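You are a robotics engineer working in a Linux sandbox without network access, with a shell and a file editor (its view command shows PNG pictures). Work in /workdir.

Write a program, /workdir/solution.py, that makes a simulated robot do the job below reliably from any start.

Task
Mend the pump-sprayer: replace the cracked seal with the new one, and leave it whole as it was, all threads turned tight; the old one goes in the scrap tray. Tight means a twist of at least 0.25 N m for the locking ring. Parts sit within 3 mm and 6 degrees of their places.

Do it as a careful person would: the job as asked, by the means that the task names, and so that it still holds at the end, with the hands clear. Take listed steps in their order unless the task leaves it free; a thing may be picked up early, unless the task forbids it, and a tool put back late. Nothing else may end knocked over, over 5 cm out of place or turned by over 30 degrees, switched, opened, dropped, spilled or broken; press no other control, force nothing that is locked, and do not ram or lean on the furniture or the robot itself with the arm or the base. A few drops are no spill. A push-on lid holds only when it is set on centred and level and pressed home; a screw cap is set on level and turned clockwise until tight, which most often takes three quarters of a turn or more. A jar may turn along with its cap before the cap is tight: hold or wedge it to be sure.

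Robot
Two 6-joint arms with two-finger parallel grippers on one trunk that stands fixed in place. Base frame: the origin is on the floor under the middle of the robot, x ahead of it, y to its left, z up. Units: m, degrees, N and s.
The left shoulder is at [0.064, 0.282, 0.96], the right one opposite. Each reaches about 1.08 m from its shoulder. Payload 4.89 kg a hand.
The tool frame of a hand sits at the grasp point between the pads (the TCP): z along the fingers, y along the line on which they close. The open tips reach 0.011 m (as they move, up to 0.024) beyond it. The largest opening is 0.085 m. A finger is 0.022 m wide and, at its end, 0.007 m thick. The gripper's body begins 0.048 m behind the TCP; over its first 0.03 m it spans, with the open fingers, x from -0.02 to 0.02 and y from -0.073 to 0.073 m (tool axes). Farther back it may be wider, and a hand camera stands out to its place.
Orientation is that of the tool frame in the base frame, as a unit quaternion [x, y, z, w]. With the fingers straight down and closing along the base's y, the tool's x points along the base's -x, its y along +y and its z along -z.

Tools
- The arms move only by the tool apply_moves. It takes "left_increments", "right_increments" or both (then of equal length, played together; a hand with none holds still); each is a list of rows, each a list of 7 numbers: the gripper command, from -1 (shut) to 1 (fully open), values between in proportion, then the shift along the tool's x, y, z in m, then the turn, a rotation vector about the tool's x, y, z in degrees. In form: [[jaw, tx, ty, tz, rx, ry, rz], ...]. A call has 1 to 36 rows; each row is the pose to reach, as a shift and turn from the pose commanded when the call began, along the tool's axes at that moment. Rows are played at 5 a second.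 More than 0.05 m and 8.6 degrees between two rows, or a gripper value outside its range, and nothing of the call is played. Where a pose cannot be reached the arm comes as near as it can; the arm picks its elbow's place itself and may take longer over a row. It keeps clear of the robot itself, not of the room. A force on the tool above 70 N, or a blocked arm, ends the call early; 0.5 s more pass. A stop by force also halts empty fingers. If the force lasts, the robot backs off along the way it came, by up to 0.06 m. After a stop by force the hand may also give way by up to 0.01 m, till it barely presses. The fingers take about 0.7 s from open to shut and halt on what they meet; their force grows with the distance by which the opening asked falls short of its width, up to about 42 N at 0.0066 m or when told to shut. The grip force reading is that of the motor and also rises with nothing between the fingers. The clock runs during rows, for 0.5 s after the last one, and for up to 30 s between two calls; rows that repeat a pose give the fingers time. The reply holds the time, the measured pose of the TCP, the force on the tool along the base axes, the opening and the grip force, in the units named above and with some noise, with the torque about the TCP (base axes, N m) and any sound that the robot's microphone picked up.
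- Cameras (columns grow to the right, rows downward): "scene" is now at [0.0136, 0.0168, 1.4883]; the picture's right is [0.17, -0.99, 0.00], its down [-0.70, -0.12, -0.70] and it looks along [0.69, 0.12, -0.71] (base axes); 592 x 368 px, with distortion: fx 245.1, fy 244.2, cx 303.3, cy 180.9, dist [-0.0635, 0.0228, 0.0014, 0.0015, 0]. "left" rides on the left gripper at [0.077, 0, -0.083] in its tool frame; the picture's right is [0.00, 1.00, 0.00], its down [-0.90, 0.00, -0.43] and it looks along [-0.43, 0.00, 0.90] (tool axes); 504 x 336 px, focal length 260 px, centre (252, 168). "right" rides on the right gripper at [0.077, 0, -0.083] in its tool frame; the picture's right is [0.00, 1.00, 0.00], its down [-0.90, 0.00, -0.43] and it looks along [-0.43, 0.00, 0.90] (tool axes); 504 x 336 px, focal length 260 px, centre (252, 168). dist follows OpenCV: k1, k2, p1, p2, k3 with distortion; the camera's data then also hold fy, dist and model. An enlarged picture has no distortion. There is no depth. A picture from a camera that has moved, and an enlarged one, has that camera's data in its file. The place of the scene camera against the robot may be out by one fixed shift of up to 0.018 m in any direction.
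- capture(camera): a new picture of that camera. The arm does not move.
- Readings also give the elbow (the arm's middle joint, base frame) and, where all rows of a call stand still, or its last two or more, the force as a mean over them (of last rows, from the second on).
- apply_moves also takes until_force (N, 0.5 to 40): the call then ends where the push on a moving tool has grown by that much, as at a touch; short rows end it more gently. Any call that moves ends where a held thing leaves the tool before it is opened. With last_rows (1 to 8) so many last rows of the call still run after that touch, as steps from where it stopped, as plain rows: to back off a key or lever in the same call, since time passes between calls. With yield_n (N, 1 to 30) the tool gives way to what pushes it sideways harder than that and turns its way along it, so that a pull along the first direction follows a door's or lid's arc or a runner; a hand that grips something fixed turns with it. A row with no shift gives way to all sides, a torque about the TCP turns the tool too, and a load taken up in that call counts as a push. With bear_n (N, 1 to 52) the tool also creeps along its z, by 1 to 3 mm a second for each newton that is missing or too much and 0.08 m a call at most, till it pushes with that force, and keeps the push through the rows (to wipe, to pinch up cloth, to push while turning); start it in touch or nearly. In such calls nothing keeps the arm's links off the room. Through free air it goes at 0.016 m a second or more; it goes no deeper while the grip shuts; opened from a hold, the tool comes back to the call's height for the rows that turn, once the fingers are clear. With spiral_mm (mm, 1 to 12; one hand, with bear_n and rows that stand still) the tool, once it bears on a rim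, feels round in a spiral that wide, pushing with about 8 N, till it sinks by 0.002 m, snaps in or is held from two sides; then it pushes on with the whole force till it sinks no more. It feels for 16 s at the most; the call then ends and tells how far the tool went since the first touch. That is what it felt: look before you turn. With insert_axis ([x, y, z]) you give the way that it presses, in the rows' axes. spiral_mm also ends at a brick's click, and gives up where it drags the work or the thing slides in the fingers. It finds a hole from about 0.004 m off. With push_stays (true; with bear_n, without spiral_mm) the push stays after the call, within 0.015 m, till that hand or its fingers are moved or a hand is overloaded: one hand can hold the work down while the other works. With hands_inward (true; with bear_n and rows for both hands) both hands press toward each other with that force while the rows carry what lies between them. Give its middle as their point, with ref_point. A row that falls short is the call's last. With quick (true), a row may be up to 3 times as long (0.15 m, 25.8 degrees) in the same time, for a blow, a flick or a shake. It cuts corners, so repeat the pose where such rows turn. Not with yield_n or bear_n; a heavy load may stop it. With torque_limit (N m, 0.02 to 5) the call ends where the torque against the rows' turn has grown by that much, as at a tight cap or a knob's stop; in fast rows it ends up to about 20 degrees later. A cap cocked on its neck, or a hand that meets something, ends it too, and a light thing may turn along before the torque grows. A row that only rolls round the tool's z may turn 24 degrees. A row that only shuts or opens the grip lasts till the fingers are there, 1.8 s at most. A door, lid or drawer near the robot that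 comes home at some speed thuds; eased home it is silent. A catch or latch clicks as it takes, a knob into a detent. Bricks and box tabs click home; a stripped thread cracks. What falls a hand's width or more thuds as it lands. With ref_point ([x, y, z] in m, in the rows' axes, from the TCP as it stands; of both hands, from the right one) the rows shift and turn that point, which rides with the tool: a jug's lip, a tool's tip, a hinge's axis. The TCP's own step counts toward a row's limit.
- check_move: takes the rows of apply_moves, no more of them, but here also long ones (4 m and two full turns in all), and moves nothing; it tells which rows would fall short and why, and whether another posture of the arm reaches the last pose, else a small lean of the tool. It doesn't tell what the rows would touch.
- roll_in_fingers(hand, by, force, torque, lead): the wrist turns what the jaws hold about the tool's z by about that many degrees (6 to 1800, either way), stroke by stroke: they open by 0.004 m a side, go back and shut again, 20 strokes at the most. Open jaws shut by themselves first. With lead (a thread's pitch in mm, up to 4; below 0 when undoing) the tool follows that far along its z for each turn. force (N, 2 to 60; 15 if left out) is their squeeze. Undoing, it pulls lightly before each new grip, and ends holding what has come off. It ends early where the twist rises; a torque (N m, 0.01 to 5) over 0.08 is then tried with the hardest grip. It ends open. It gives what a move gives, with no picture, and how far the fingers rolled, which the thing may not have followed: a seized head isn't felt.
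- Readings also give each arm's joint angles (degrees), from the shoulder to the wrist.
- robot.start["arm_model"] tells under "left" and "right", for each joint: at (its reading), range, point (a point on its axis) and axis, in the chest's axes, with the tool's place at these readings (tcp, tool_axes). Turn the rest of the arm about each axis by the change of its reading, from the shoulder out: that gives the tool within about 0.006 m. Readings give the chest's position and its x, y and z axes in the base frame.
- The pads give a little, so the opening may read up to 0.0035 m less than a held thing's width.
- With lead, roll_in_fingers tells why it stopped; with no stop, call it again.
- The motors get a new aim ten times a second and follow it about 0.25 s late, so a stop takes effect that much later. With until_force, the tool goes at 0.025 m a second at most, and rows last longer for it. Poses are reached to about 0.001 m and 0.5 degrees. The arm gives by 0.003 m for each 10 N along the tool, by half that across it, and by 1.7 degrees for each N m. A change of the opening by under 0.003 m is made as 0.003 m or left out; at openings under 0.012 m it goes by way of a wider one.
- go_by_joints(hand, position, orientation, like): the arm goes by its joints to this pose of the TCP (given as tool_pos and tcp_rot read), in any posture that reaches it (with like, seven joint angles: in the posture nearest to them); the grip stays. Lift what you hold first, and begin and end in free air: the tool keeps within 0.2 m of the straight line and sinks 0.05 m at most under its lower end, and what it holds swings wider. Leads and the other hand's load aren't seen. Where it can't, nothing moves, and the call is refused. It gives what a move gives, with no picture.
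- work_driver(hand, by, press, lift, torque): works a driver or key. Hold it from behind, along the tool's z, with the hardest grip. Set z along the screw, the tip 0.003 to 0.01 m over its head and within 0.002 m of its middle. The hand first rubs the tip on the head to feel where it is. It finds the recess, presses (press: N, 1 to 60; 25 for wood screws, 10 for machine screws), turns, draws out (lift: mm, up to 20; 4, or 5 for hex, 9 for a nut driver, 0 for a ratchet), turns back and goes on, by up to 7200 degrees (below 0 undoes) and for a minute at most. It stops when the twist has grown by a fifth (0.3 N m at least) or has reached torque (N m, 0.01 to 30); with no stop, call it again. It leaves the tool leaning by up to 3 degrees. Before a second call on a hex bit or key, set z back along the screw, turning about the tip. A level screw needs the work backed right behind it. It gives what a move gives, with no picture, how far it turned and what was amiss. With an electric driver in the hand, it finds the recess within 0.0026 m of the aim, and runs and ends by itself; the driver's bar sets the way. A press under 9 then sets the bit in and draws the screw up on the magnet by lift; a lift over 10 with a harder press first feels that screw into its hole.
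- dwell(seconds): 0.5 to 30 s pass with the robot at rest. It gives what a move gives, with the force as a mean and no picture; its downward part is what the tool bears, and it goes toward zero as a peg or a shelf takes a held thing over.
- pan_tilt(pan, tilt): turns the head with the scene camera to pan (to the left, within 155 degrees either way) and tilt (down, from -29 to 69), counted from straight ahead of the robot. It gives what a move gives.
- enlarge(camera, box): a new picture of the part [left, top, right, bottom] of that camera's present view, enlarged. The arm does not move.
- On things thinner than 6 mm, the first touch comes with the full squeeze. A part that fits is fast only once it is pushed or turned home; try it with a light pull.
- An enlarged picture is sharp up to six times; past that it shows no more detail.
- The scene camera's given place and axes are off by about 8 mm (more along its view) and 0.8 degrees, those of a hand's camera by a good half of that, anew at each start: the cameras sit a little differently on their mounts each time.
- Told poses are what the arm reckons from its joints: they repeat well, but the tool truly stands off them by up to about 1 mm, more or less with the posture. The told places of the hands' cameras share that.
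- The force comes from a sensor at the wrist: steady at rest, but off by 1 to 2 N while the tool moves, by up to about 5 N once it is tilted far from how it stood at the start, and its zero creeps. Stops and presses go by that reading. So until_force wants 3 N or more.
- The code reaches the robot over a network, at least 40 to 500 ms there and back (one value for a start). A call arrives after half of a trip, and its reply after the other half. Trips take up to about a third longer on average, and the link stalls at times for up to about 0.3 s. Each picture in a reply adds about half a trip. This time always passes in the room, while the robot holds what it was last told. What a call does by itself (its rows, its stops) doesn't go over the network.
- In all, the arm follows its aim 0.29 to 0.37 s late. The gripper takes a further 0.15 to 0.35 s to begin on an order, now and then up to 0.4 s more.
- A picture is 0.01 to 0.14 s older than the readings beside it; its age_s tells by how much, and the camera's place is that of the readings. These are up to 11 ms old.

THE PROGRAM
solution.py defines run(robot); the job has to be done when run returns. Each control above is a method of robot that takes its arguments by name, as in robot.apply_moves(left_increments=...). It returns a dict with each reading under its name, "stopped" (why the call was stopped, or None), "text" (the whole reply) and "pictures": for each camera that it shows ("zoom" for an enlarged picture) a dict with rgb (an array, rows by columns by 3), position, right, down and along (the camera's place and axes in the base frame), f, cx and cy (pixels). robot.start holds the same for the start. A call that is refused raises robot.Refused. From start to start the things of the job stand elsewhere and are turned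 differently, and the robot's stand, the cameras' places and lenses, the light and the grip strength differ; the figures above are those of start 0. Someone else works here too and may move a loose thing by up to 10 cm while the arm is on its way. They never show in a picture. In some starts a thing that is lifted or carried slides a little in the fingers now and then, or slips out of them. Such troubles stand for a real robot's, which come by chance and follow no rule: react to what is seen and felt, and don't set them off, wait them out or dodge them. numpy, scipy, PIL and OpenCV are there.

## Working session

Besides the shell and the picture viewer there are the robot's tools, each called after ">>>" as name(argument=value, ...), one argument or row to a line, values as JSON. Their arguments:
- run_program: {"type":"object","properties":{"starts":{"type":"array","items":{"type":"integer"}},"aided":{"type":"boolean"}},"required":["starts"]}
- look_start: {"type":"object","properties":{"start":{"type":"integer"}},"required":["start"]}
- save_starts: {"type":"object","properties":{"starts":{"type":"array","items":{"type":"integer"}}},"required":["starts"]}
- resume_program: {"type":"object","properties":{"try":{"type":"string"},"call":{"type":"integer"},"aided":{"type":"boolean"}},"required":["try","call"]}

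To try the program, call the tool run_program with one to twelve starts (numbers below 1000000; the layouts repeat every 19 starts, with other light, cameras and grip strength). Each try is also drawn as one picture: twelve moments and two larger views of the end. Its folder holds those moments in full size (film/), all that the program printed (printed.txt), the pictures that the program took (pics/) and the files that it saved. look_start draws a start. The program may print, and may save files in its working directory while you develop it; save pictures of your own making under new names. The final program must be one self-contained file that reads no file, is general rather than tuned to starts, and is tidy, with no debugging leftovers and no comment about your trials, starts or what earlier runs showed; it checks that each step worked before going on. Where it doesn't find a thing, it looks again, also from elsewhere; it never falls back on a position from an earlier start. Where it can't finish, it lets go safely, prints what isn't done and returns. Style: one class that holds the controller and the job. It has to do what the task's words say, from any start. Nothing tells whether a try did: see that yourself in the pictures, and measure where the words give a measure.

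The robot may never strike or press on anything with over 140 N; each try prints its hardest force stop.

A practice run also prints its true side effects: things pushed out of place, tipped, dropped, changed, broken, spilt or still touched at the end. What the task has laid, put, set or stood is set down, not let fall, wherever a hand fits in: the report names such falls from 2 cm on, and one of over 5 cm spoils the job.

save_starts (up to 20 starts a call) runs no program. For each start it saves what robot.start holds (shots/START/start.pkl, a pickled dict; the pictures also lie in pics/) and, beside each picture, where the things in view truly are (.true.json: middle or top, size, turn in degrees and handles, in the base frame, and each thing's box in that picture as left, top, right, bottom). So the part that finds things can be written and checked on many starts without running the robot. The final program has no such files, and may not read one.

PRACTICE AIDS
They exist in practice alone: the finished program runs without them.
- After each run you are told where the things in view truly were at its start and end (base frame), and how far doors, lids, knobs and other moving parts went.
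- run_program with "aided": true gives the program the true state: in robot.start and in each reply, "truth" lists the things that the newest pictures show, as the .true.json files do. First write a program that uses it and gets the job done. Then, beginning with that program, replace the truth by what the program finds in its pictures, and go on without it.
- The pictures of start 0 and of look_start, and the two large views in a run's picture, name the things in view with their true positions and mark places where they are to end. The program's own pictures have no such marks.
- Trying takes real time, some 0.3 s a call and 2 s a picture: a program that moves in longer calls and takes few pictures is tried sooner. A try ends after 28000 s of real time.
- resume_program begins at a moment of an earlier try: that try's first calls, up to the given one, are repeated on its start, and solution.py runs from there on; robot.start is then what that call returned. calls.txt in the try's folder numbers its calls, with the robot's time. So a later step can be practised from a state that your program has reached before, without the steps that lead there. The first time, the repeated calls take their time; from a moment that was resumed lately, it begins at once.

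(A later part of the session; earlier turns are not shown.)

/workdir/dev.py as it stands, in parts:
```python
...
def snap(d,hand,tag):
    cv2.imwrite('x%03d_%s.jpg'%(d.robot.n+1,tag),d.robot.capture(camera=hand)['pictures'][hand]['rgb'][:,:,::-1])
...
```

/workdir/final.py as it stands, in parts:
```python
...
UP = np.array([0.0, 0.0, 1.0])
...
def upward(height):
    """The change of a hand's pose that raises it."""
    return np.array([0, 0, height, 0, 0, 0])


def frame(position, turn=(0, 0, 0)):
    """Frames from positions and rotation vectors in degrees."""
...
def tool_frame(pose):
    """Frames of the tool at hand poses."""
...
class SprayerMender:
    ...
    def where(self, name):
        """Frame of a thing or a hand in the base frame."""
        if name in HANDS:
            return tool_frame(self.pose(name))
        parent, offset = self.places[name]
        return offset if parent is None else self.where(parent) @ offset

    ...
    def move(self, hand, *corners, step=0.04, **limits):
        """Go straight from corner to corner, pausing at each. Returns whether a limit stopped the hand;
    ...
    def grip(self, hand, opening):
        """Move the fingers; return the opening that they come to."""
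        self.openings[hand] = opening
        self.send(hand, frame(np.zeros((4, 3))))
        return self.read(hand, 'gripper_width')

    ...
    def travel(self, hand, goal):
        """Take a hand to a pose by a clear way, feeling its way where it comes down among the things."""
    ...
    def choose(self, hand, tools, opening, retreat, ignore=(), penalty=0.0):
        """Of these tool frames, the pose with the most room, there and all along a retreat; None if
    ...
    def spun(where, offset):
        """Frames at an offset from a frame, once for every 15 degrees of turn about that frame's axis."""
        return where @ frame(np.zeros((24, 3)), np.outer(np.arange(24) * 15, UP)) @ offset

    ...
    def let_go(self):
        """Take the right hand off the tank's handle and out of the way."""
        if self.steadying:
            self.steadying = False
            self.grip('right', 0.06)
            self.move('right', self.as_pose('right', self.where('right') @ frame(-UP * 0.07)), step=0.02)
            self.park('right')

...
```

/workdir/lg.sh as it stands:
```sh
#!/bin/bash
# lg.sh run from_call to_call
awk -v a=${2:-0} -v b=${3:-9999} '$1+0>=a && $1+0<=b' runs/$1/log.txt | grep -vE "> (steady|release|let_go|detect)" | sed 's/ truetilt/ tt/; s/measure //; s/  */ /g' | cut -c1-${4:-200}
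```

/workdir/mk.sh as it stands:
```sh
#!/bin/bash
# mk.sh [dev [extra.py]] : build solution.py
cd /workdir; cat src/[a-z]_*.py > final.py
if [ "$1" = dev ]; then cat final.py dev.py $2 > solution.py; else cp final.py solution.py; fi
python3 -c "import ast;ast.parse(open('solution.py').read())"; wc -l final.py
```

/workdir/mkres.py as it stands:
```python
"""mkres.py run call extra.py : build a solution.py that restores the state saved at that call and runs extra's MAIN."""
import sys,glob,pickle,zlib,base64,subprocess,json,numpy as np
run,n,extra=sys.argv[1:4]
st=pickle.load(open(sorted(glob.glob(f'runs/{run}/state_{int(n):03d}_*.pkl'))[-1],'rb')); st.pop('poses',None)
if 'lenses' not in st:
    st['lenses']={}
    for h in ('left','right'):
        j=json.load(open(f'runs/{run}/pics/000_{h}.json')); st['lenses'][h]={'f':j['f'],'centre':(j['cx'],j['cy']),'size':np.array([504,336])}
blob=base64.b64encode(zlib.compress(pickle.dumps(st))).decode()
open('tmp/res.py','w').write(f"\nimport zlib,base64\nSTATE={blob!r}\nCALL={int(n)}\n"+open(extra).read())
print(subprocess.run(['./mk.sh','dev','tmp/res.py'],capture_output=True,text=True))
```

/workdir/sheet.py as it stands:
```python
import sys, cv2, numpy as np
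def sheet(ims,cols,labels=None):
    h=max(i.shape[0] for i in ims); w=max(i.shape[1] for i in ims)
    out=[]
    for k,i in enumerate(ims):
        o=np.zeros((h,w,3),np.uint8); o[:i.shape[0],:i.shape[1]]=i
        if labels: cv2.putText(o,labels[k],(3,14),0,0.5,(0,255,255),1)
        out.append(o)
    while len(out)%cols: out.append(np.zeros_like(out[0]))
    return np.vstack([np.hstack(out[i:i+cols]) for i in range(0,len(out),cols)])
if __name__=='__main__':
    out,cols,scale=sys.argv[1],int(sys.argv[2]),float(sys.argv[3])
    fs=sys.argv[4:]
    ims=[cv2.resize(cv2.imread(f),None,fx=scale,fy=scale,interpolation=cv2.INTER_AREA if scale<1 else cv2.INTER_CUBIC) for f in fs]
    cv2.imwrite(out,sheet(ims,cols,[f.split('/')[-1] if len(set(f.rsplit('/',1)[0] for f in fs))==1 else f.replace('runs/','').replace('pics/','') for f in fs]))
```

```bash
cd /workdir; cat > tmp/x1.py <<'EOF'
def MAIN(d):
    h='left'; d.let_go()
    c=d.where('new seal')[:3,3]+UP*0.013
    d.places.pop('new seal')
    for tilt,dep in ((30,0.012),):
        tools=d.spun(frame(c+UP*0.004),tool_frame((0,0,0,0,tilt,0))@frame((0,0,-dep)))
        P=d.choose(h,tools,0.058,UP*0.05)-upward(0.004)
        d.openings[h]=0.058
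        d.travel(h,P+upward(0.04)); d.move(h,P,step=0.004,until_force=6)
        for w in (0.04,0.03,0.0):
            d.grip(h,w); snap(d,h,'t%d_%d'%(tilt,w*1000))
        d.grip(h,0.058); d.move(h,P+upward(0.04))
EOF
python3 mkres.py 050_start384 155 tmp/x1.py | cut -c1-200
```

```text
CompletedProcess(args=['./mk.sh', 'dev', 'tmp/res.py'], returncode=0, stdout='1547 final.py\n', stderr='')
```

>>> resume_program(
  try="050_start384",
  call=155,
)

```text
start 384: the program ran to its end; ended at 499 s after 15 calls; force stops 0; side effects: none; picture: runs/054_start384/film.png
truly, at the start (base frame, m): pump sprayer tank middle [0.731, -0.029, 0.985], turned -24.0 degrees; new seal middle [0.703, -0.101, 0.917], turned 157.0 degrees; pump barrel middle [0.728, -0.028, 1.036], turned -24.0 degrees; pump plunger middle [0.728, -0.028, 1.069], turned -24.0 degrees; locking ring middle [0.728, -0.028, 1.061], turned -24.0 degrees; scrap top [0.506, -0.071, 0.914], turned -48.0 degrees; scrap tray middle [0.506, -0.071, 0.922], turned -48.0 degrees; parts block middle [0.532, 0.151, 0.935], turned -45.0 degrees
truly, at the end (base frame, m): pump sprayer tank middle [0.701, 0.093, 0.985], turned -69.0 degrees; new seal middle [0.705, -0.101, 0.917], turned 159.0 degrees; pump barrel middle [0.553, 0.171, 0.967], turned -105.0 degrees; pump plunger middle [0.513, 0.13, 0.964], turned -75.0 degrees; locking ring middle [0.579, 0.033, 0.925], turned 15.0 degrees; scrap top [0.506, -0.071, 0.914], turned -48.0 degrees; scrap tray middle [0.506, -0.071, 0.922], turned -48.0 degrees; parts block middle [0.532, 0.151, 0.935], turned -45.0 degrees; leaflet middle [0.813, 0.199, 1.043], turned -45.0 degrees
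truly, parts that move: sink unit cupboard door turns from 0 (shut) to 94 (open) degrees: 0 at the start, 0 to 0 on the way, 0 at the end
```

```bash
cd /workdir; ./lg.sh 054_start384 155 200 170 | grep -vE "travel"; python3 sheet.py tmp/a.png 4 0.75 runs/053_start384/x*.jpg runs/054_start384/x*.jpg
```

```text
 157 467.3 grip right 0.06 -> 0.0605 N 0.0 F [-1.3 -5.6 0.9]
 161 483.2 guarded left free short [ 0.1 0.7 -0.2] z 972.7 F [-0.2 -0.3 0. ]
 162 486.6 guarded left free short [ 0.2 -0.5 -0.2] z 932.7 F [ 0.6 0.1 -0.7]
 163 488.7 grip left 0.04 -> 0.0409 N 2.1 F [-0.2 0.2 3. ]
 165 491.4 grip left 0.03 -> 0.0318 N 7.9 F [-1.2 0.6 4.3]
 167 494.6 grip left 0.0 -> 0.0245 N 35.1 F [-2.1 0.6 6.9]
 169 497.8 grip left 0.058 -> 0.0581 N 0.1 F [ 0.6 -0.2 0. ]
 170 499.3 END cpu 1 mem 112
```

View /workdir/tmp/a.png

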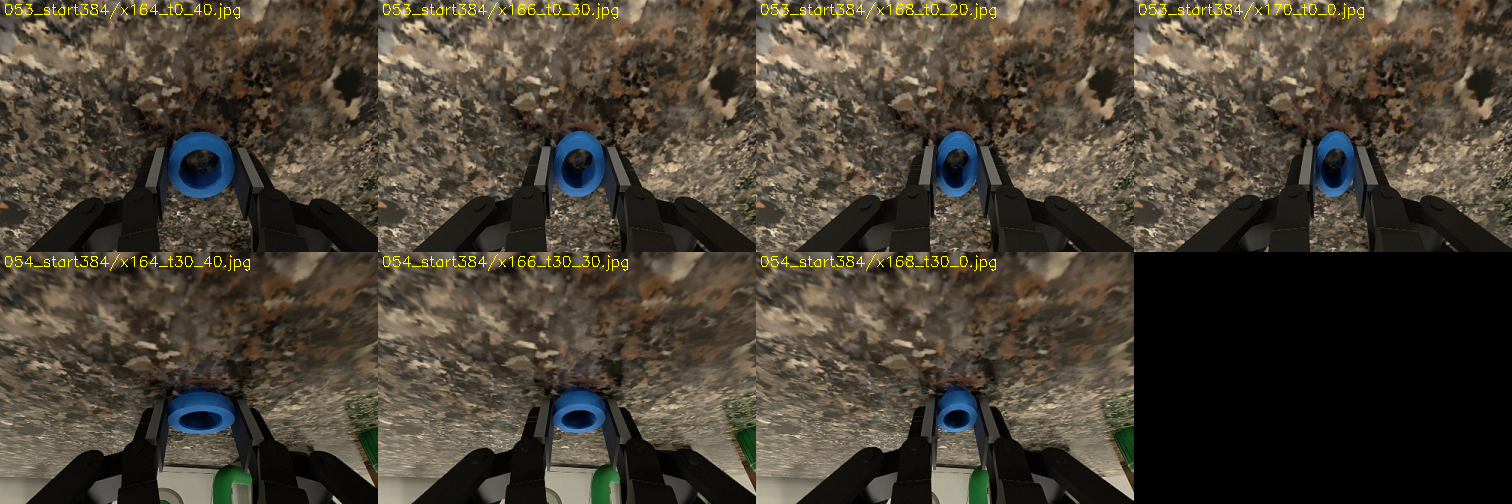

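```bash
cd /workdir; cat tmp/slides.py; python3 tmp/slides.py runs/04[0-9]_* runs/050_* 2>&1 | cut -c1-200 | head -60; grep -l "thud" runs/0[3-5]*/log.txt
```

```text
import glob,re,sys
for f in sorted(glob.glob('runs/'+sys.argv[1]+'_*/log.txt')):
    out=[];cur=None
    for l in open(f):
        m=re.match(r'\s*(\d+)\s+([\d.]+)\s+measure (.+?) on (left|right): (\w+).*rel \[(.*?)\] w ([\d.]+) N ([\d.]+)',l)
        if m:
            n=m[3]; z=float(m[6].split()[2])
            if cur!=n: out.append('| '+n[:7]); cur=n
            out.append('%.0f'%z+('' if m[5]=='ok' else '?'))
        if '!!' in l and 'left the tool' in l: out.append('LEFT')
        if '> release' in l: cur=None
    print(f[5:-8],' '.join(out))
runs/031_start202/log.txt
runs/031_start205/log.txt
runs/032_start202/log.txt
runs/033_start202/log.txt
runs/034_start209/log.txt
runs/034_start224/log.txt
runs/037_start240/log.txt
runs/039_start240/log.txt
runs/043_start205/log.txt
runs/043_start229/log.txt
runs/043_start240/log.txt
runs/043_start243/log.txt
runs/050_start380/log.txt
runs/050_start384/log.txt
```

```bash
cd /workdir; for p in '03[1-9]' '04[0-9]' 050; do python3 tmp/slides.py "$p"; done | cut -c1-220; for f in $(grep -l "thud" runs/0[3-5]*/log.txt); do echo $f; grep -B3 -m1 thud $f | cut -c1-150 | sed 's/  */ /g'; done
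```

```text
031_start193 
031_start194 
031_start201 | plunger 97 96 | ring 26 26 | barrel 115 116 | old sea 31 32 | new sea 30 30 | barrel 115 115 | ring 24 25 | plunger 97 97
031_start202 | plunger 96 96 | ring 26 26 | barrel 115 116 | old sea 31 LEFT
031_start203 
031_start204 
031_start205 | plunger 96 97 | ring 25 25 | barrel 116 120 | old sea 31 LEFT
031_start206 | plunger 97 96 | ring 25 25 | barrel 116 116 | old sea 29 29 | new sea 31 32 | barrel 114 114 | ring 24 24 | plunger 97 97
031_start208 | plunger 97 96 | ring 27 27 | barrel 113 114 | old sea 31 30 | new sea 32 32 | barrel 117 116 | ring 24 25 | plunger 96 97
032_start202 LEFT
033_start202 LEFT
034_start193 
034_start194 
034_start202 
034_start204 | plunger 97 97 97 | ring 28 28 | barrel 113 113 | old sea 31 30 | new sea 30 30 | barrel 116 117 | ring 24 25 | plunger 96 96
034_start205 | plunger 98 100 | ring 26 26 | barrel 115 116 | old sea 31 32 | new sea 30 32 | barrel 115 113 | ring 25 25 | plunger 97 97
034_start209 | plunger 96 98 | ring 25 26 | barrel 116 115
034_start221 | plunger 96 96 | ring 26 26 | barrel 115 116 | old sea 31 30 | new sea 31 32 | barrel 116 115 | ring 26 25 | plunger 97 97
034_start222 | plunger 96 96 | ring 24 24 | barrel 114 115 | old sea 30 30 | new sea 29 29 | barrel 114 111 | ring 25 25 | plunger 97 96
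034_start224 | plunger 96 95 | ring 25 25 | barrel 115 115 | old sea 32 32 | new sea 31 31 | new sea 31 32 | barrel 115 113 | ring 24 25 | plunger 95 96
034_start227 | plunger 96 98 | ring 26 26 | barrel 115 116 | old sea 30 29 | new sea 31 31 | barrel 116 115 | ring 24 24 | plunger 95 96
035_start209 | barrel 114 113 113 112 114 113 108 108 108 109 101 101 106 108 111
036_start209 | barrel 115 114 | barrel 115 114 | barrel 116 115 | barrel 115 114
037_start228 | plunger 96 97 97 | ring 25 26 | barrel 114 114 | old sea 32 32 | new sea 31 31 | barrel 115 114 | ring 25 25 | plunger 98 97
037_start229 | plunger 96 96 | ring 25 25 | barrel 115 114 | old sea 29 28 | new sea 30 30 | barrel 114 113 | ring 24 24 | plunger 97 97
037_start230 | plunger 96 97 97 | ring 26 27 | barrel 114 114 | old sea 30 30 | new sea 31 31 | barrel 114 113 | ring 24 25 | plunger 97 96
037_start232 | plunger 96 96 | ring 25 25 | barrel 114 114 | old sea 30 29 | new sea 30 31 | barrel 113 114 | ring 24 24 | plunger 96 97
037_start236 | plunger 95 96 | ring 25 25 24 | barrel 114 113 | old sea 31 30 | new sea 30 30 | barrel 115 116 | ring 24 24 | plunger 96 96 LEFT
037_start237 | plunger 96 96 | ring 25 25 | barrel 115 114 | old sea 34 33 | new sea 31 31 | barrel 114 113 | ring 24 24 | plunger 97 96
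037_start238 | plunger 96 96 | ring 26 26 | barrel 116 116 | old sea 32 32 | new sea 30 30 | barrel 114 114 | ring 24 24 | plunger 96 97
037_start239 | plunger 96 97 | ring 25 25 | barrel 114 114 | old sea 30 30 | new sea 31 31 | barrel 116 114 | ring 25 25 | plunger 96 95
037_start240 | plunger 97 97 | ring 25 26 | barrel 117 120 | old sea 30 29 | new sea 31 LEFT
037_start243 | plunger 97 97 97 | ring 25 25 | barrel 114 114
038_start240 LEFT LEFT
039_start240 | new sea 30 LEFT
040_start240 | new sea 32
041_start240 
042_start240 
043_start202 | plunger 96 96 | ring 25 25 | barrel 115 118 | old sea 27 27 | new sea 28 29 | barrel 115 114 | ring 24 25 | plunger 97 99
043_start205 | plunger 97 98 | ring 25 25 | barrel 115 115 | old sea 28 30 | old sea 34 34 33 33 33 34 | old sea 31 27 24 | old sea 32 28 | new sea 28 25 25 | new sea 29 28 | barrel 115 115 | ring 24 24 | plunger 96 96
043_start229 | plunger 97 96 | ring 26 26 | barrel 114 114 | old sea 29 29
043_start232 | plunger 95 95 | ring 25 25 | barrel 116 115 | old sea 28 28 | new sea 27 27 | barrel 114 114 | ring 25 25 | plunger 96 97
043_start240 | plunger 95 95 | ring 26 26 | barrel 115 115 | old sea 29 29 | old sea 28 28 | new sea 28 29 | barrel 114 114 | ring 24 24 | plunger 97 97
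043_start243 | plunger 97 98 97 | ring 26 25 | barrel 114 115 | old sea 28 28 | new sea 29 29
044_start229 
045_start229 | old sea 31 31
046_start229 | old sea 32 31
047_start229 | old sea 31 32
048_start202 | plunger 96 96 | ring 26 25 | barrel 119 120 | old sea 32 35 | new sea 25 24 24 24 24 24 25 24 23 23 24 25 23 24 25 25 25 25 24 24 23 24 25 24 24 24 24 24 25 25 24 24
048_start205 | plunger 97 97 | ring 25 26 | barrel 115 115 | old sea 29 28 | new sea 27 26 | barrel 116 114 | ring 24 25 | plunger 97 97
048_start222 | plunger 97 97 | ring 24 24 | barrel 116 116 | old sea 31 29 | new sea 28 28 | barrel 114 113 | ring 24 25 | plunger 97 97
048_start224 | plunger 95 96 | ring 26 26 | barrel 115 116 | old sea 29 29 | new sea 28 28 | barrel 114 114 | ring 24 24 24 24 | ring 25 25 | plunger 97 97
048_start229 | plunger 97 96 | ring 26 26 | barrel 116 115 | old sea 30 31 | new sea 28 27 | barrel 114 113 | ring 24 25 | plunger 97 98
048_start239 LEFT | plunger 96 99 | ring 26 26 26 26 | barrel 115 114 | old sea 28 28 | new sea 27 26 | barrel 115 115 | ring 24 23 | plunger 95 95
048_start240 | plunger 96 96 | ring 26 26 | barrel 115 115 | old sea 30 29 | new sea 27 27 | barrel 113 112 | ring 24 25 | plunger 96 97
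048_start243 | plunger 97 98 97 | ring 26 26 | barrel 115 115 | old sea 30 29 | new sea 27 27 | barrel 115 114 | ring 24 24 | plunger 97 97
049_start239 | barrel 113
050_start380 | plunger 96 96 | ring 26 26 | barrel 115 117 | old sea 30 LEFT 30 31 29 LEFT | old sea 30 32 31 | new sea 26 24 | barrel 115 114 | ring 25 25 | plunger 97 100
050_start381 | plunger 98 98 | ring 25 24 | barrel 114 113 | old sea 30 31 | new sea 29 30 | barrel 114 114 | ring 25 25 | plunger 98 97
050_start382 | plunger 95 96 | ring 25 25 | barrel 113 113 | old sea 30 30 | new sea 27 27 | barrel 115 114 | ring 24 24 | plunger 96 97
050_start384 | plunger 96 95 | ring 25 25 | barrel 116 115 | old sea 29 29
050_start388 | plunger 96 100 | ring 26 25 | barrel 116 116 | old sea 28 28 | new sea 27 26 | barrel 115 115 | ring 24 24 | plunger 96 96
050_start389 | plunger 96 96 96 | ring 25 25 | barrel 114 113 | old sea 29 28 | new sea 26 26 | barrel 115 114 | ring 24 24 | plunger 98 97
050_start390 | plunger 96 96 | ring 25 24 | barrel 114 115 | old sea 30 31 | new sea 25 25 | barrel 115 115 | ring 24 24 | plunger 96 97
050_start391 | plunger 96 96 | ring 25 18 | barrel 115 115 | old sea 29 30 | new sea 26 26 | barrel 115 114 | ring 25 18 | plunger 96 100
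050_start394 | plunger 97 97 | ring 25 25 | barrel 115 115 | old sea 30 34 | new sea 27 27 | barrel 115 117 | ring 25 25 | plunger 97 97
050_start396 | plunger 96 96 | ring 26 25 | barrel 114 114 | old sea 29 30 | new sea 27 27 | barrel 115 114 | ring 25 25 | plunger 96 95
runs/031_start202/log.txt
 142 445.2 travel right [ 360. -420. 1300. 180. 0. 0.]
 143 451.6 > set_down left old seal tray
 143 451.6 travel left [548.1 37.8 974.8 191.9 0. -0.2]
 144 454.7 !! apply_moves ['heard: thud', 'stopped in row 11 (left hand): the held thing left the tool; the commanded pose is now the measured 
runs/031_start205/log.txt
 142 434.7 travel right [ 360. -420. 1300. 180. 0. 0.]
 143 442.5 > set_down left old seal tray
 143 442.5 travel left [454.3 70.2 974.4 256.7 0.7 -0.4]
 144 445.3 !! apply_moves ['heard: thud', 'stopped in row 10 (left hand): the held thing left the tool; the commanded pose is now the measured 
runs/032_start202/log.txt
 15 489.9 !! apply_moves ['heard: thud', 'stopped in row 5 (left hand): the held thing left the tool; the commanded pose is now the measured one
runs/033_start202/log.txt
 16 505.3 !! apply_moves ['heard: thud', 'stopped in row 6 (left hand): the held thing left the tool; the commanded pose is now the measured one
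runs/034_start209/log.txt
 124 356.8 measure tank on None: FAIL e0.32 c-1.00 at [671.2 65.1 909. ] lean 0.0 moved [0. 0. 0.] err [ 0.1 -0.2 -1. ] truetilt 0 yawerr 0.7 
 124 356.8 > find tank
 124 356.8 travel left [ 596.2 108.7 1269.6 149.9 0. 0. ]
 125 361.9 !! apply_moves ['heard: thud']
runs/034_start224/log.txt
 188 536.2 measure new seal on left: ok e1.00 c1.00 at [ 655.7 94.7 1084.6] lean 0.3 moved [ 0.2 -0.4 -0.2] err [-0.3 1.7 -0.4] truetilt 1 rel 
 190 541.9 guarded left free short [0.2 0.2 0.1] z 1079.8 F [0.2 0. 1.2]
 190 541.9 > release left new seal tank
 191 544.0 !! apply_moves ['heard: thud']
runs/037_start240/log.txt
 170 458.3 measure new seal on left: ok e0.94 c1.00 at [647.7 -75.3 938.4] lean 1.4 moved [-0.9 -0.4 1.6] err [-0.1 -0.3 0.4] truetilt 0 rel [ 0
 170 458.3 > set_down left new seal tank
 170 458.3 travel left [ 723.6 97.7 1114.6 189. 1.7 -0.2]
 171 464.5 !! apply_moves ['heard: thud', 'stopped in row 27 (left hand): the held thing left the tool; the commanded pose is now the measured 
runs/039_start240/log.txt
 193 507.5 rel [ -1.7 0. -23.5] 0 w 30.0 N 8.6
 195 512.0 rel [ -1.3 -0.1 -23.3] 0 w 30.0 N 8.8
 197 516.4 rel [ -1.4 -0.2 -26.7] 1 w 30.0 N 9.1
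 198 520.4 !! apply_moves ['heard: thud', 'stopped in row 17 (left hand): the held thing left the tool; the commanded pose is now the measured on
runs/043_start205/log.txt
 168 475.2 measure old seal on tray: FAIL e0.12 c-1.00 at [447.4 45.4 912.3] lean 0.1 moved [0. 0. 0.] err [ 5.4 0.4 -47.7] truetilt 3 rel [0.3
 168 475.2 > review
 168 475.2 travel left [ 592.2 102. 1269.7 149.1 0. 0. ]
 169 482.3 !! apply_moves ['heard: thud']
runs/043_start229/log.txt
 190 499.1 RAISE take RuntimeError('the left hand cannot get at the old seal')
 190 499.1 > review
 190 499.1 travel left [ 557.7 50.3 1269.5 143.4 0. 0. ]
 191 504.5 !! apply_moves ['heard: thud, thud']
runs/043_start240/log.txt
 242 712.1 measure old seal on None: FAIL e0.28 c-1.00 at [674.2 -19.9 909.5] lean 0.0 moved [0. 0. 0.] err [-20.8 31.1 -45.5] truetilt 1 
 242 712.1 > find old seal
 242 712.1 travel left [ 564.1 59. 1269.7 144.4 0. 0. ]
 243 718.7 !! apply_moves ['heard: thud, thud']
runs/043_start243/log.txt
 277 724.3 travel right [ 601.6 -86.9 1029.3 250.4 55. -0. ]
 279 748.6 guarded right free short [-0.5 -0.6 0.3] z 1029.6 F [ 1.1 1.4 -3.5]
 280 748.6 measure tank on None: ok e0.55 c0.79 at [654.9 64.3 909.8] lean 0.0 moved [-0.9 -0.8 -1.3] err [-1.3 -1.1 -0.2] truetilt 0 yawerr -0.
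 281 750.4 !! apply_moves ['heard: thud, thud, thud']
runs/050_start380/log.txt
 153 445.1 travel right [ 360. -420. 1300. 180. 0. 0.]
 154 451.5 > set_down left old seal tray
 154 451.5 travel left [436.8 140.9 973.7 233. 0.4 0.2]
 156 457.1 !! apply_moves ['heard: thud', 'stopped in row 1 (left hand): the held thing left the tool; the commanded pose is now the measured o
runs/050_start384/log.txt
 188 539.8 travel left [ 613.6 140.8 1269.3 228.2 0. 0. ]
 190 544.5 travel left [ 542.1 176.8 1269.3 263.2 -15. 0. ]
 192 547.5 travel left [ 360. 420. 1300. 180. 0. 0.]
 193 552.4 !! apply_moves ['heard: thud']
```

```bash
cd /workdir; ./mk.sh dev
```

```text
1547 final.py
```

>>> run_program(
  starts=[399,400,401,403,407,408,409,410,411,412],
)

```text
start 399: the program ran to its end; ended at 888 s after 315 calls; force stops 0; side effects: none; picture: runs/055_start399/film.png
truly, at the start (base frame, m): pump sprayer tank middle [0.627, 0.055, 0.985], turned -60.0 degrees; new seal middle [0.535, 0.038, 0.917], turned 116.0 degrees; pump barrel middle [0.625, 0.058, 1.036], turned -60.0 degrees; pump plunger middle [0.625, 0.058, 1.069], turned -60.0 degrees; locking ring middle [0.625, 0.058, 1.061], turned -60.0 degrees; scrap top [0.411, 0.131, 0.914], turned -67.0 degrees; scrap tray middle [0.411, 0.131, 0.922], turned -67.0 degrees; parts block middle [0.497, 0.257, 0.935], turned -45.0 degrees
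truly, at the end (base frame, m): pump sprayer tank middle [0.626, 0.055, 0.985], turned -61.0 degrees; pump barrel middle [0.625, 0.059, 1.036], turned -32.0 degrees; pump plunger middle [0.625, 0.059, 1.069], turned -60.0 degrees; locking ring middle [0.624, 0.058, 1.061], turned -144.0 degrees; cracked seal middle [0.414, 0.126, 0.921], turned -53.0 degrees; scrap top [0.411, 0.131, 0.914], turned -67.0 degrees; parts block middle [0.497, 0.257, 0.935], turned -45.0 degrees
truly, parts that move: sink unit cupboard door turns from 0 (shut) to 94 (open) degrees: 0 at the start, 0 to 0 on the way, 0 at the end
The sprayer has its new seal and is whole again; the old seal is in the tray.

start 400: the program ran to its end; ended at 848 s after 320 calls; force stops 0; side effects: none; picture: runs/055_start400/film.png
truly, at the start (base frame, m): pump sprayer tank middle [0.679, -0.061, 0.985], turned -70.0 degrees; new seal middle [0.557, -0.116, 0.917], turned 121.0 degrees; pump barrel middle [0.678, -0.057, 1.036], turned -70.0 degrees; pump plunger middle [0.678, -0.057, 1.069], turned -70.0 degrees; locking ring middle [0.678, -0.057, 1.061], turned -70.0 degrees; scrap top [0.434, 0.041, 0.914], turned -69.0 degrees; parts block middle [0.532, 0.151, 0.935], turned -45.0 degrees; scrap tray middle [0.434, 0.041, 0.922], turned -69.0 degrees
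truly, at the end (base frame, m): pump sprayer tank middle [0.678, -0.061, 0.985], turned -68.0 degrees; pump barrel middle [0.677, -0.058, 1.036], turned -130.0 degrees; pump plunger middle [0.676, -0.057, 1.069], turned -68.0 degrees; locking ring middle [0.677, -0.057, 1.061], turned 15.0 degrees; cracked seal middle [0.437, 0.038, 0.921], turned -85.0 degrees; scrap top [0.433, 0.042, 0.914], turned -69.0 degrees
truly, parts that move: sink unit cupboard door turns from 0 (shut) to 94 (open) degrees: 0 at the start, 0 to 0 on the way, 0 at the end
The sprayer has its new seal and is whole again; the old seal is in the tray.

start 401: the program ran to its end; ended at 1053 s after 403 calls; force stops 0; side effects: none; picture: runs/055_start401/film.png
truly, at the start (base frame, m): pump sprayer tank middle [0.659, 0.006, 0.985], turned 0.0 degrees; new seal middle [0.568, -0.039, 0.917], turned 171.0 degrees; pump barrel middle [0.655, 0.006, 1.036], turned 0.0 degrees; pump plunger middle [0.655, 0.006, 1.069], turned 0.0 degrees; locking ring middle [0.655, 0.006, 1.061], turned 0.0 degrees; scrap top [0.41, 0.115, 0.914], turned -56.0 degrees; parts block middle [0.497, 0.257, 0.935], turned -45.0 degrees; scrap tray middle [0.41, 0.115, 0.922], turned -56.0 degrees; leaflet middle [0.787, 0.287, 1.043], turned -39.0 degrees
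truly, at the end (base frame, m): pump sprayer tank middle [0.659, 0.006, 0.985], turned -1.0 degrees; pump barrel middle [0.655, 0.007, 1.036], turned -34.0 degrees; pump plunger middle [0.655, 0.006, 1.069], turned 0.0 degrees; locking ring middle [0.655, 0.006, 1.061], turned 54.0 degrees; cracked seal middle [0.415, 0.112, 0.921], turned -68.0 degrees; scrap top [0.41, 0.114, 0.914], turned -56.0 degrees; parts block middle [0.497, 0.257, 0.935], turned -45.0 degrees
truly, parts that move: sink unit cupboard door turns from 0 (shut) to 94 (open) degrees: 0 at the start, 0 to 0 on the way, 0 at the end
Trying again: the barrel does not sit right.
Trying again: the barrel does not sit right.
The sprayer has its new seal and is whole again; the old seal is in the tray.

start 403: the program ran to its end; ended at 849 s after 328 calls; force stops 0; side effects: none; picture: runs/055_start403/film.png
truly, at the start (base frame, m): pump sprayer tank middle [0.731, -0.029, 0.985], turned -24.0 degrees; new seal middle [0.703, -0.101, 0.917], turned 157.0 degrees; pump barrel middle [0.728, -0.028, 1.036], turned -24.0 degrees; pump plunger middle [0.728, -0.028, 1.069], turned -24.0 degrees; locking ring middle [0.728, -0.028, 1.061], turned -24.0 degrees; scrap top [0.506, -0.071, 0.914], turned -48.0 degrees; scrap tray middle [0.506, -0.071, 0.922], turned -48.0 degrees; parts block middle [0.532, 0.151, 0.935], turned -45.0 degrees
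truly, at the end (base frame, m): pump sprayer tank middle [0.727, -0.029, 0.985], turned -22.0 degrees; pump barrel middle [0.724, -0.029, 1.036], turned -38.0 degrees; pump plunger middle [0.724, -0.029, 1.069], turned -38.0 degrees; locking ring middle [0.724, -0.028, 1.061], turned 30.0 degrees; cracked seal middle [0.505, -0.074, 0.921], turned -50.0 degrees; scrap top [0.506, -0.071, 0.914], turned -48.0 degrees
truly, parts that move: sink unit cupboard door turns from 0 (shut) to 94 (open) degrees: 0 at the start, 0 to 0 on the way, 0 at the end
The sprayer has its new seal and is whole again; the old seal is in the tray.

start 407: the program ran to its end; ended at 861 s after 319 calls; force stops 0; side effects: none; picture: runs/055_start407/film.png
truly, at the start (base frame, m): pump sprayer tank middle [0.602, 0.027, 0.985], turned -43.0 degrees; new seal middle [0.59, -0.058, 0.917], turned 157.0 degrees; pump barrel middle [0.599, 0.029, 1.036], turned -43.0 degrees; pump plunger middle [0.599, 0.029, 1.069], turned -43.0 degrees; locking ring middle [0.599, 0.029, 1.061], turned -43.0 degrees; scrap top [0.405, 0.014, 0.914], turned -44.0 degrees; parts block middle [0.426, 0.257, 0.935], turned -45.0 degrees; scrap tray middle [0.405, 0.014, 0.922], turned -44.0 degrees
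truly, at the end (base frame, m): pump sprayer tank middle [0.602, 0.027, 0.985], turned -44.0 degrees; pump barrel middle [0.599, 0.03, 1.036], turned -89.0 degrees; pump plunger middle [0.599, 0.031, 1.069], turned -42.0 degrees; locking ring middle [0.599, 0.03, 1.061], turned 37.0 degrees; cracked seal middle [0.41, 0.011, 0.921], turned -41.0 degrees; scrap top [0.406, 0.013, 0.914], turned -44.0 degrees; parts block middle [0.426, 0.257, 0.935], turned -45.0 degrees
truly, parts that move: sink unit cupboard door turns from 0 (shut) to 94 (open) degrees: 0 at the start, 0 to 0 on the way, 0 at the end
The sprayer has its new seal and is whole again; the old seal is in the tray.

start 408: the program ran to its end; ended at 880 s after 322 calls; force stops 0; side effects: none; picture: runs/055_start408/film.png
truly, at the start (base frame, m): pump sprayer tank middle [0.691, -0.178, 0.985], turned -30.0 degrees; new seal middle [0.615, -0.136, 0.917], turned 128.0 degrees; pump barrel middle [0.688, -0.176, 1.036], turned -30.0 degrees; pump plunger middle [0.688, -0.176, 1.069], turned -30.0 degrees; locking ring middle [0.688, -0.176, 1.061], turned -30.0 degrees; scrap top [0.451, 0.02, 0.914], turned -47.0 degrees; parts block middle [0.497, 0.186, 0.935], turned -45.0 degrees; scrap tray middle [0.451, 0.02, 0.922], turned -47.0 degrees
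truly, at the end (base frame, m): pump sprayer tank middle [0.691, -0.178, 0.985], turned -27.0 degrees; pump barrel middle [0.688, -0.177, 1.036], turned -84.0 degrees; pump plunger middle [0.688, -0.177, 1.069], turned -34.0 degrees; locking ring middle [0.688, -0.177, 1.061], turned 71.0 degrees; cracked seal middle [0.454, 0.017, 0.921], turned -52.0 degrees; scrap top [0.451, 0.02, 0.914], turned -47.0 degrees
truly, parts that move: sink unit cupboard door turns from 0 (shut) to 94 (open) degrees: 0 at the start, 0 to 0 on the way, 0 at the end
The sprayer has its new seal and is whole again; the old seal is in the tray.

start 409: the program ran to its end; ended at 881 s after 329 calls; force stops 0; side effects: none; picture: runs/055_start409/film.png
truly, at the start (base frame, m): pump sprayer tank middle [0.689, 0.033, 0.985], turned -41.0 degrees; new seal middle [0.624, -0.146, 0.917], turned 137.0 degrees; pump barrel middle [0.686, 0.035, 1.036], turned -41.0 degrees; pump plunger middle [0.686, 0.035, 1.069], turned -41.0 degrees; locking ring middle [0.686, 0.035, 1.061], turned -41.0 degrees; scrap top [0.466, -0.027, 0.914], turned -65.0 degrees; parts block middle [0.497, 0.186, 0.935], turned -45.0 degrees; scrap tray middle [0.466, -0.027, 0.922], turned -65.0 degrees
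truly, at the end (base frame, m): pump sprayer tank middle [0.688, 0.034, 0.985], turned -41.0 degrees; pump barrel middle [0.685, 0.036, 1.036], turned -85.0 degrees; pump plunger middle [0.685, 0.036, 1.069], turned -42.0 degrees; locking ring middle [0.686, 0.036, 1.061], turned 56.0 degrees; cracked seal middle [0.465, -0.028, 0.921], turned -67.0 degrees; scrap top [0.466, -0.028, 0.914], turned -65.0 degrees
truly, parts that move: sink unit cupboard door turns from 0 (shut) to 94 (open) degrees: 0 at the start, 0 to 0 on the way, 0 at the end
The sprayer has its new seal and is whole again; the old seal is in the tray.

start 410: the program ran to its end; ended at 860 s after 322 calls; force stops 0; side effects: none; picture: runs/055_start410/film.png
truly, at the start (base frame, m): pump sprayer tank middle [0.514, 0.126, 0.985], turned -48.0 degrees; new seal middle [0.501, 0.038, 0.917], turned 121.0 degrees; pump barrel middle [0.512, 0.128, 1.036], turned -48.0 degrees; pump plunger middle [0.512, 0.128, 1.069], turned -48.0 degrees; locking ring middle [0.512, 0.128, 1.061], turned -48.0 degrees; scrap top [0.332, 0.101, 0.914], turned -26.0 degrees; parts block middle [0.426, 0.257, 0.935], turned -45.0 degrees; scrap tray middle [0.332, 0.101, 0.922], turned -26.0 degrees
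truly, at the end (base frame, m): pump sprayer tank middle [0.514, 0.129, 0.985], turned -49.0 degrees; pump barrel middle [0.512, 0.133, 1.036], turned -6.0 degrees; pump plunger middle [0.511, 0.134, 1.069], turned -48.0 degrees; locking ring middle [0.512, 0.132, 1.061], turned -90.0 degrees; cracked seal middle [0.335, 0.097, 0.921], turned -53.0 degrees; scrap top [0.332, 0.102, 0.914], turned -27.0 degrees; parts block middle [0.426, 0.257, 0.935], turned -45.0 degrees
truly, parts that move: sink unit cupboard door turns from 0 (shut) to 94 (open) degrees: 0 at the start, 0 to 0 on the way, 0 at the end
The sprayer has its new seal and is whole again; the old seal is in the tray.

start 411: the program ran to its end; ended at 845 s after 322 calls; force stops 0; side effects: none; picture: runs/055_start411/film.png
truly, at the start (base frame, m): pump sprayer tank middle [0.776, -0.062, 0.985], turned -97.0 degrees; new seal middle [0.648, -0.076, 0.917], turned 110.0 degrees; pump barrel middle [0.777, -0.059, 1.036], turned -96.0 degrees; pump plunger middle [0.777, -0.059, 1.069], turned -97.0 degrees; locking ring middle [0.777, -0.059, 1.061], turned -97.0 degrees; scrap top [0.524, 0.033, 0.914], turned -48.0 degrees; parts block middle [0.568, 0.257, 0.935], turned -45.0 degrees; scrap tray middle [0.524, 0.033, 0.922], turned -48.0 degrees
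truly, at the end (base frame, m): pump sprayer tank middle [0.775, -0.063, 0.985], turned -96.0 degrees; pump barrel middle [0.774, -0.059, 1.036], turned -68.0 degrees; pump plunger middle [0.775, -0.059, 1.069], turned -98.0 degrees; locking ring middle [0.775, -0.059, 1.061], turned -135.0 degrees; cracked seal middle [0.524, 0.032, 0.921], turned -92.0 degrees; scrap top [0.524, 0.037, 0.914], turned -48.0 degrees
truly, parts that move: sink unit cupboard door turns from 0 (shut) to 94 (open) degrees: 0 at the start, 0 to 0 on the way, 0 at the end
The sprayer has its new seal and is whole again; the old seal is in the tray.

start 412: the program ran to its end; ended at 891 s after 342 calls; force stops 0; side effects: none; picture: runs/055_start412/film.png
truly, at the start (base frame, m): pump sprayer tank middle [0.82, -0.142, 0.985], turned -29.0 degrees; new seal middle [0.74, -0.132, 0.917], turned 127.0 degrees; pump barrel middle [0.816, -0.14, 1.036], turned -29.0 degrees; pump plunger middle [0.816, -0.14, 1.069], turned -29.0 degrees; locking ring middle [0.816, -0.14, 1.061], turned -29.0 degrees; scrap top [0.652, 0.066, 0.914], turned -44.0 degrees; parts block middle [0.603, 0.151, 0.935], turned -45.0 degrees; scrap tray middle [0.652, 0.066, 0.922], turned -44.0 degrees
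truly, at the end (base frame, m): pump sprayer tank middle [0.819, -0.141, 0.985], turned -29.0 degrees; new seal middle [0.815, -0.139, 1.061], turned 146.0 degrees; pump barrel middle [0.816, -0.139, 1.036], turned -31.0 degrees; pump plunger middle [0.816, -0.138, 1.069], turned -28.0 degrees; locking ring middle [0.816, -0.139, 1.061], turned 3.0 degrees; cracked seal middle [0.644, 0.066, 0.921], turned -176.0 degrees; scrap top [0.653, 0.066, 0.914], turned -43.0 degrees
truly, parts that move: sink unit cupboard door turns from 0 (shut) to 94 (open) degrees: 0 at the start, 0 to 0 on the way, 0 at the end
The sprayer has its new seal and is whole again; the old seal is in the tray.
```

```bash
cd /workdir; grep -n "transfer\|review" runs/055_start401/log.txt | cut -c1-80; grep -E "barrel|guarded|!!" runs/055_start401/log.txt | awk '$1>125' | sed 's/measure //; s/  */ /g' | cut -c1-170 | head -64; python3 tmp/slides.py 055 | cut -c1-220
```

```text
57:  47  161.1  > transfer plunger block
87:  71  225.2  > transfer ring None
135: 115  354.2  > transfer barrel block
171: 141  404.2  > transfer old seal tray
201: 167  461.0  > transfer new seal tank
230: 192  513.7  > transfer barrel tank
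256: 213  563.5   > review
313: 259  685.1   > review
363: 297  762.6  > transfer ring tank
438: 370  974.2  > transfer plunger tank
 126 375.7 guarded left free short [ 0.4 -0.1 -0.5] z 1144.1 F [ 0.2 -0.1 -1. ]
 128 378.2 guarded left free short [-0.3 0. 0.3] z 1159.9 F [-0.2 -0.3 -0.3]
 130 381.7 guarded left free short [-0. 0.1 -0.3] z 1194.4 F [ 0.2 0.1 -0.8]
 132 381.7 barrel on left: ok e0.96 c1.00 at [ 672.2 49. 1080. ] lean 0.4 moved [ 0.4 -1.8 1.1] rel [ 0.8 -0.8 114.4] w 25.9 N 38.2
 132 381.7 > set_down left barrel block
 134 394.0 guarded left free short [-0.5 0.2 0.4] z 1086.9 F [-0.1 0.2 0.5]
 136 394.0 barrel on left: ok e0.90 c0.99 at [528.8 300.7 973.6] lean 1.1 moved [0.1 1.5 1. ] rel [ -0.5 -0.1 113.4] w 25.9 N 38.2
 138 400.3 guarded left stop short [-0.2 -0.1 9. ] z 1030.4 F [-0.3 -0.1 1.5]
 138 400.3 > release left barrel block
 141 404.2 barrel on block: ok e0.97 c0.94 at [517.8 277.4 916.3] lean 0.0 moved [ 0.2 0.6 -0.8] rel [28.5 0.2 6.3] 
 143 411.3 guarded left free short [ 0.3 0.8 -0.2] z 1127.4 F [0.2 0.4 0.5]
 146 416.9 guarded left free short [0.5 0.1 0.4] z 1082.9 F [-0.4 0.1 0.4]
 150 423.9 guarded left free short [ 1.2 -0.3 -0.4] z 1112.0 F [-0.2 -0.1 -0.3]
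 156 447.1 guarded left free short [ 0.6 -1.1 0.4] z 973.0 F [0.4 0. 0.6]
 160 452.0 guarded left stop short [0.5 0. 6.1] z 941.4 F [0.2 0. 1.1]
 162 456.6 guarded left stop short [ 0.6 -0.1 14.9] z 938.3 F [0.1 0.3 2.1]
 169 473.9 guarded left free short [ 0. -0.2 0.2] z 981.2 F [ 0.3 -0.5 0.2]
 172 479.0 guarded left free short [-0.2 -0. -0.2] z 935.8 F [ 0. -0.3 0. ]
 176 486.1 guarded left free short [-0.1 0.1 -1.4] z 965.8 F [-0.2 -0.3 -0.8]
 179 493.1 guarded left free short [ 0. -0.6 0. ] z 1111.1 F [0.5 0.5 0.1]
 183 498.1 guarded left stop short [0.5 0.1 9. ] z 1083.3 F [ 0. -0.1 1.2]
 189 509.8 guarded left stop short [-0.2 0. 12.5] z 1091.5 F [-0.2 -0.3 0.6]
 192 513.7 > transfer barrel tank
 192 513.7 > take barrel
 192 513.7 > grasp left barrel
 194 522.3 guarded left free short [0.6 0.1 0.5] z 1075.8 F [-0.2 -0.4 0.3]
 195 522.3 barrel on block: ok e0.97 c0.92 at [517.7 277.5 916. ] lean 0.1 moved [ 0.2 0.3 -0.4] rel [28.8 0.3 5.9] 
 197 527.7 guarded left free short [ 0.4 -0.4 0.1] z 1030.1 F [-0.3 -0.1 -0.1]
 198 527.7 barrel on block: ok e0.94 c0.95 at [518.1 277.6 915.6] lean 0.2 moved [ 0.3 0.2 -0.3] rel [29.2 0.2 5.7] 
 201 536.4 guarded left free short [-0.4 0.6 -0. ] z 1086.3 F [-0.4 -0.3 -1.2]
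 202 536.4 barrel on left: ok e0.85 c0.89 at [516.7 277.3 971. ] lean 1.2 moved [-0.6 -0.8 -0.9] rel [ 1.1 0.2 115.3] w 25.9 N 39.4
 202 536.4 > set_down left barrel tank
 205 540.5 barrel on left: ok e0.95 c0.99 at [ 683.9 71.9 1081.4] lean 0.7 moved [-0. 0.1 2. ] rel [ 0.9 0.3 113.3] w 25.9 N 39.1
 207 545.2 guarded left stop short [ 0.1 -0.1 83.9] z 1174.2 F [-0.2 -0.8 1. ]
 208 557.0 !! apply_moves ['the left tool went since the first touch: [-0.0021, -0.0011, -0.0743]']
 210 559.7 guarded left stop short [0. 0.3 9.2] z 1099.5 F [-0.4 0.4 0.8]
 210 559.7 > release left barrel tank
 213 563.5 barrel on tank: ok e0.88 c0.92 at [669.1 48.7 987.3] lean 0.6 moved [ 0.4 -0.4 -0.5] rel [ 0.5 -3. 75.8] 
 226 590.5 > take barrel
 228 621.6 guarded right free short [-0.2 -0.7 0.2] z 1028.4 F [-3.1 1.4 -0.2]
 231 628.0 guarded right free short [ 0.7 -0.1 -0.3] z 987.8 F [-3. 1.4 -0.4]
 232 630.4 > grasp left barrel
 234 635.0 barrel on tank: ok e0.93 c0.98 at [669.3 50.2 984.9] lean 0.9 moved [ 0.4 0.2 -1.6] rel [ 0.5 -2.5 74.2] 
 236 640.6 guarded left free short [-0.5 0.2 -0.4] z 1098.5 F [-0.1 -0.8 -0.8]
 237 640.6 barrel on tank: ok e0.96 c0.97 at [670.1 50.4 984.8] lean 0.3 moved [0.7 0.2 0.3] rel [ 0.5 -1.8 74.5] 
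 239 645.1 > draw_barrel
 240 648.0 guarded left free short [-0.4 -0.4 -0.1] z 1128.7 F [ 0. -0.3 -0.8]
 242 650.4 guarded left free short [-0.3 0.1 0.4] z 1144.2 F [-0.4 -0.2 -1. ]
 244 652.9 guarded left free short [ 0.4 0. -0.6] z 1158.2 F [-0.1 -0.7 -0.8]
 246 656.6 guarded left free short [0.6 0.1 0.2] z 1194.5 F [-0.3 -0.3 -1.1]
 248 656.6 barrel on left: ok e0.91 c1.00 at [ 669.8 51.5 1080.1] lean 1.0 moved [-2.1 0. 0.7] rel [ 1.8 0.3 114.4] w 25.9 N 38.6
 248 656.6 > set_down left barrel tank
 251 659.1 barrel on left: ok e0.94 c1.00 at [ 695.6 51.5 1080.9] lean 0.9 moved [0.4 0.1 1.4] rel [ 1.4 0.4 113. ] w 25.9 N 38.7
 253 663.5 guarded left stop short [ 0.4 -0.1 87.3] z 1177.4 F [-0.3 0. -1.2]
 254 678.5 !! apply_moves ['the left tool went since the first touch: [-0.0036, -0.0012, -0.075]']
 256 681.2 guarded left stop short [0. 0.1 8.5] z 1098.6 F [ 0.2 -1. 0.6]
 256 681.2 > release left barrel tank
 259 685.1 barrel on tank: ok e0.89 c0.95 at [668.3 50.5 985.8] lean 0.7 moved [ 0.6 0.2 -1.8] rel [ 0.2 -3.3 74.1] 
 272 710.4 > take barrel
 272 710.4 > grasp left barrel
 274 726.3 guarded left free short [0.2 0.1 0.1] z 1143.7 F [ 0. -0.4 0.1]
 275 726.3 barrel on tank: ok e0.93 c1.00 at [668.9 50.1 984.8] lean 0.6 moved [ 0.9 -0.2 -0.9] rel [ 0.7 -2.5 73.2] 
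 277 732.0 guarded left free short [-0.4 0.3 -0. ] z 1098.8 F [ 0.2 -0.6 -0.1]
 278 732.0 barrel on tank: ok e0.97 c0.97 at [669.9 49.9 985.1] lean 0.3 moved [0.8 0.1 0.5] rel [ 0.8 -1.7 73.8] 
055_start399 | plunger 95 95 | ring 25 26 | barrel 115 115 | old sea 30 30 | new sea 28 30 | barrel 114 113 | ring 24 24 | plunger 97 96
055_start400 | plunger 96 96 | ring 26 26 | barrel 114 113 | old sea 30 29 | new sea 27 26 | barrel 115 114 | ring 24 24 | plunger 96 96
055_start401 | plunger 95 95 | ring 26 26 | barrel 114 113 | old sea 29 28 | new sea 27 27 | barrel 115 113 | barrel 114 113 | barrel 114 113 | ring 24 24 | plunger 95 96
055_start403 | plunger 97 96 | ring 25 25 | barrel 116 115 | old sea 30 32 | new sea 27 28 | barrel 113 113 | ring 24 24 | plunger 95 96
055_start407 | plunger 97 97 | ring 25 25 | barrel 114 114 | old sea 30 30 | new sea 26 26 | barrel 115 115 | ring 25 25 | plunger 96 96
055_start408 | plunger 96 97 96 | ring 25 25 | barrel 113 113 | old sea 30 31 | new sea 26 27 | barrel 116 114 | ring 24 25 | plunger 97 104
055_start409 | plunger 97 96 | ring 26 25 | barrel 116 116 | old sea 30 31 | new sea 25 25 | barrel 115 114 | ring 25 25 | plunger 96 96
055_start410 | plunger 97 97 | ring 25 25 25 25 | barrel 116 116 | old sea 29 29 | new sea 26 27 | barrel 116 114 | ring 24 24 | plunger 97 97
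055_start411 | plunger 96 96 96 | ring 26 26 | barrel 114 115 | old sea 31 29 | new sea 26 25 | barrel 115 115 | ring 25 25 | plunger 97 97
055_start412 | plunger 96 97 97 | ring 24 24 | barrel 113 113 | old sea 29 29 | new sea 27 28 | barrel 114 115 | ring 24 24 | plunger 96 98
```

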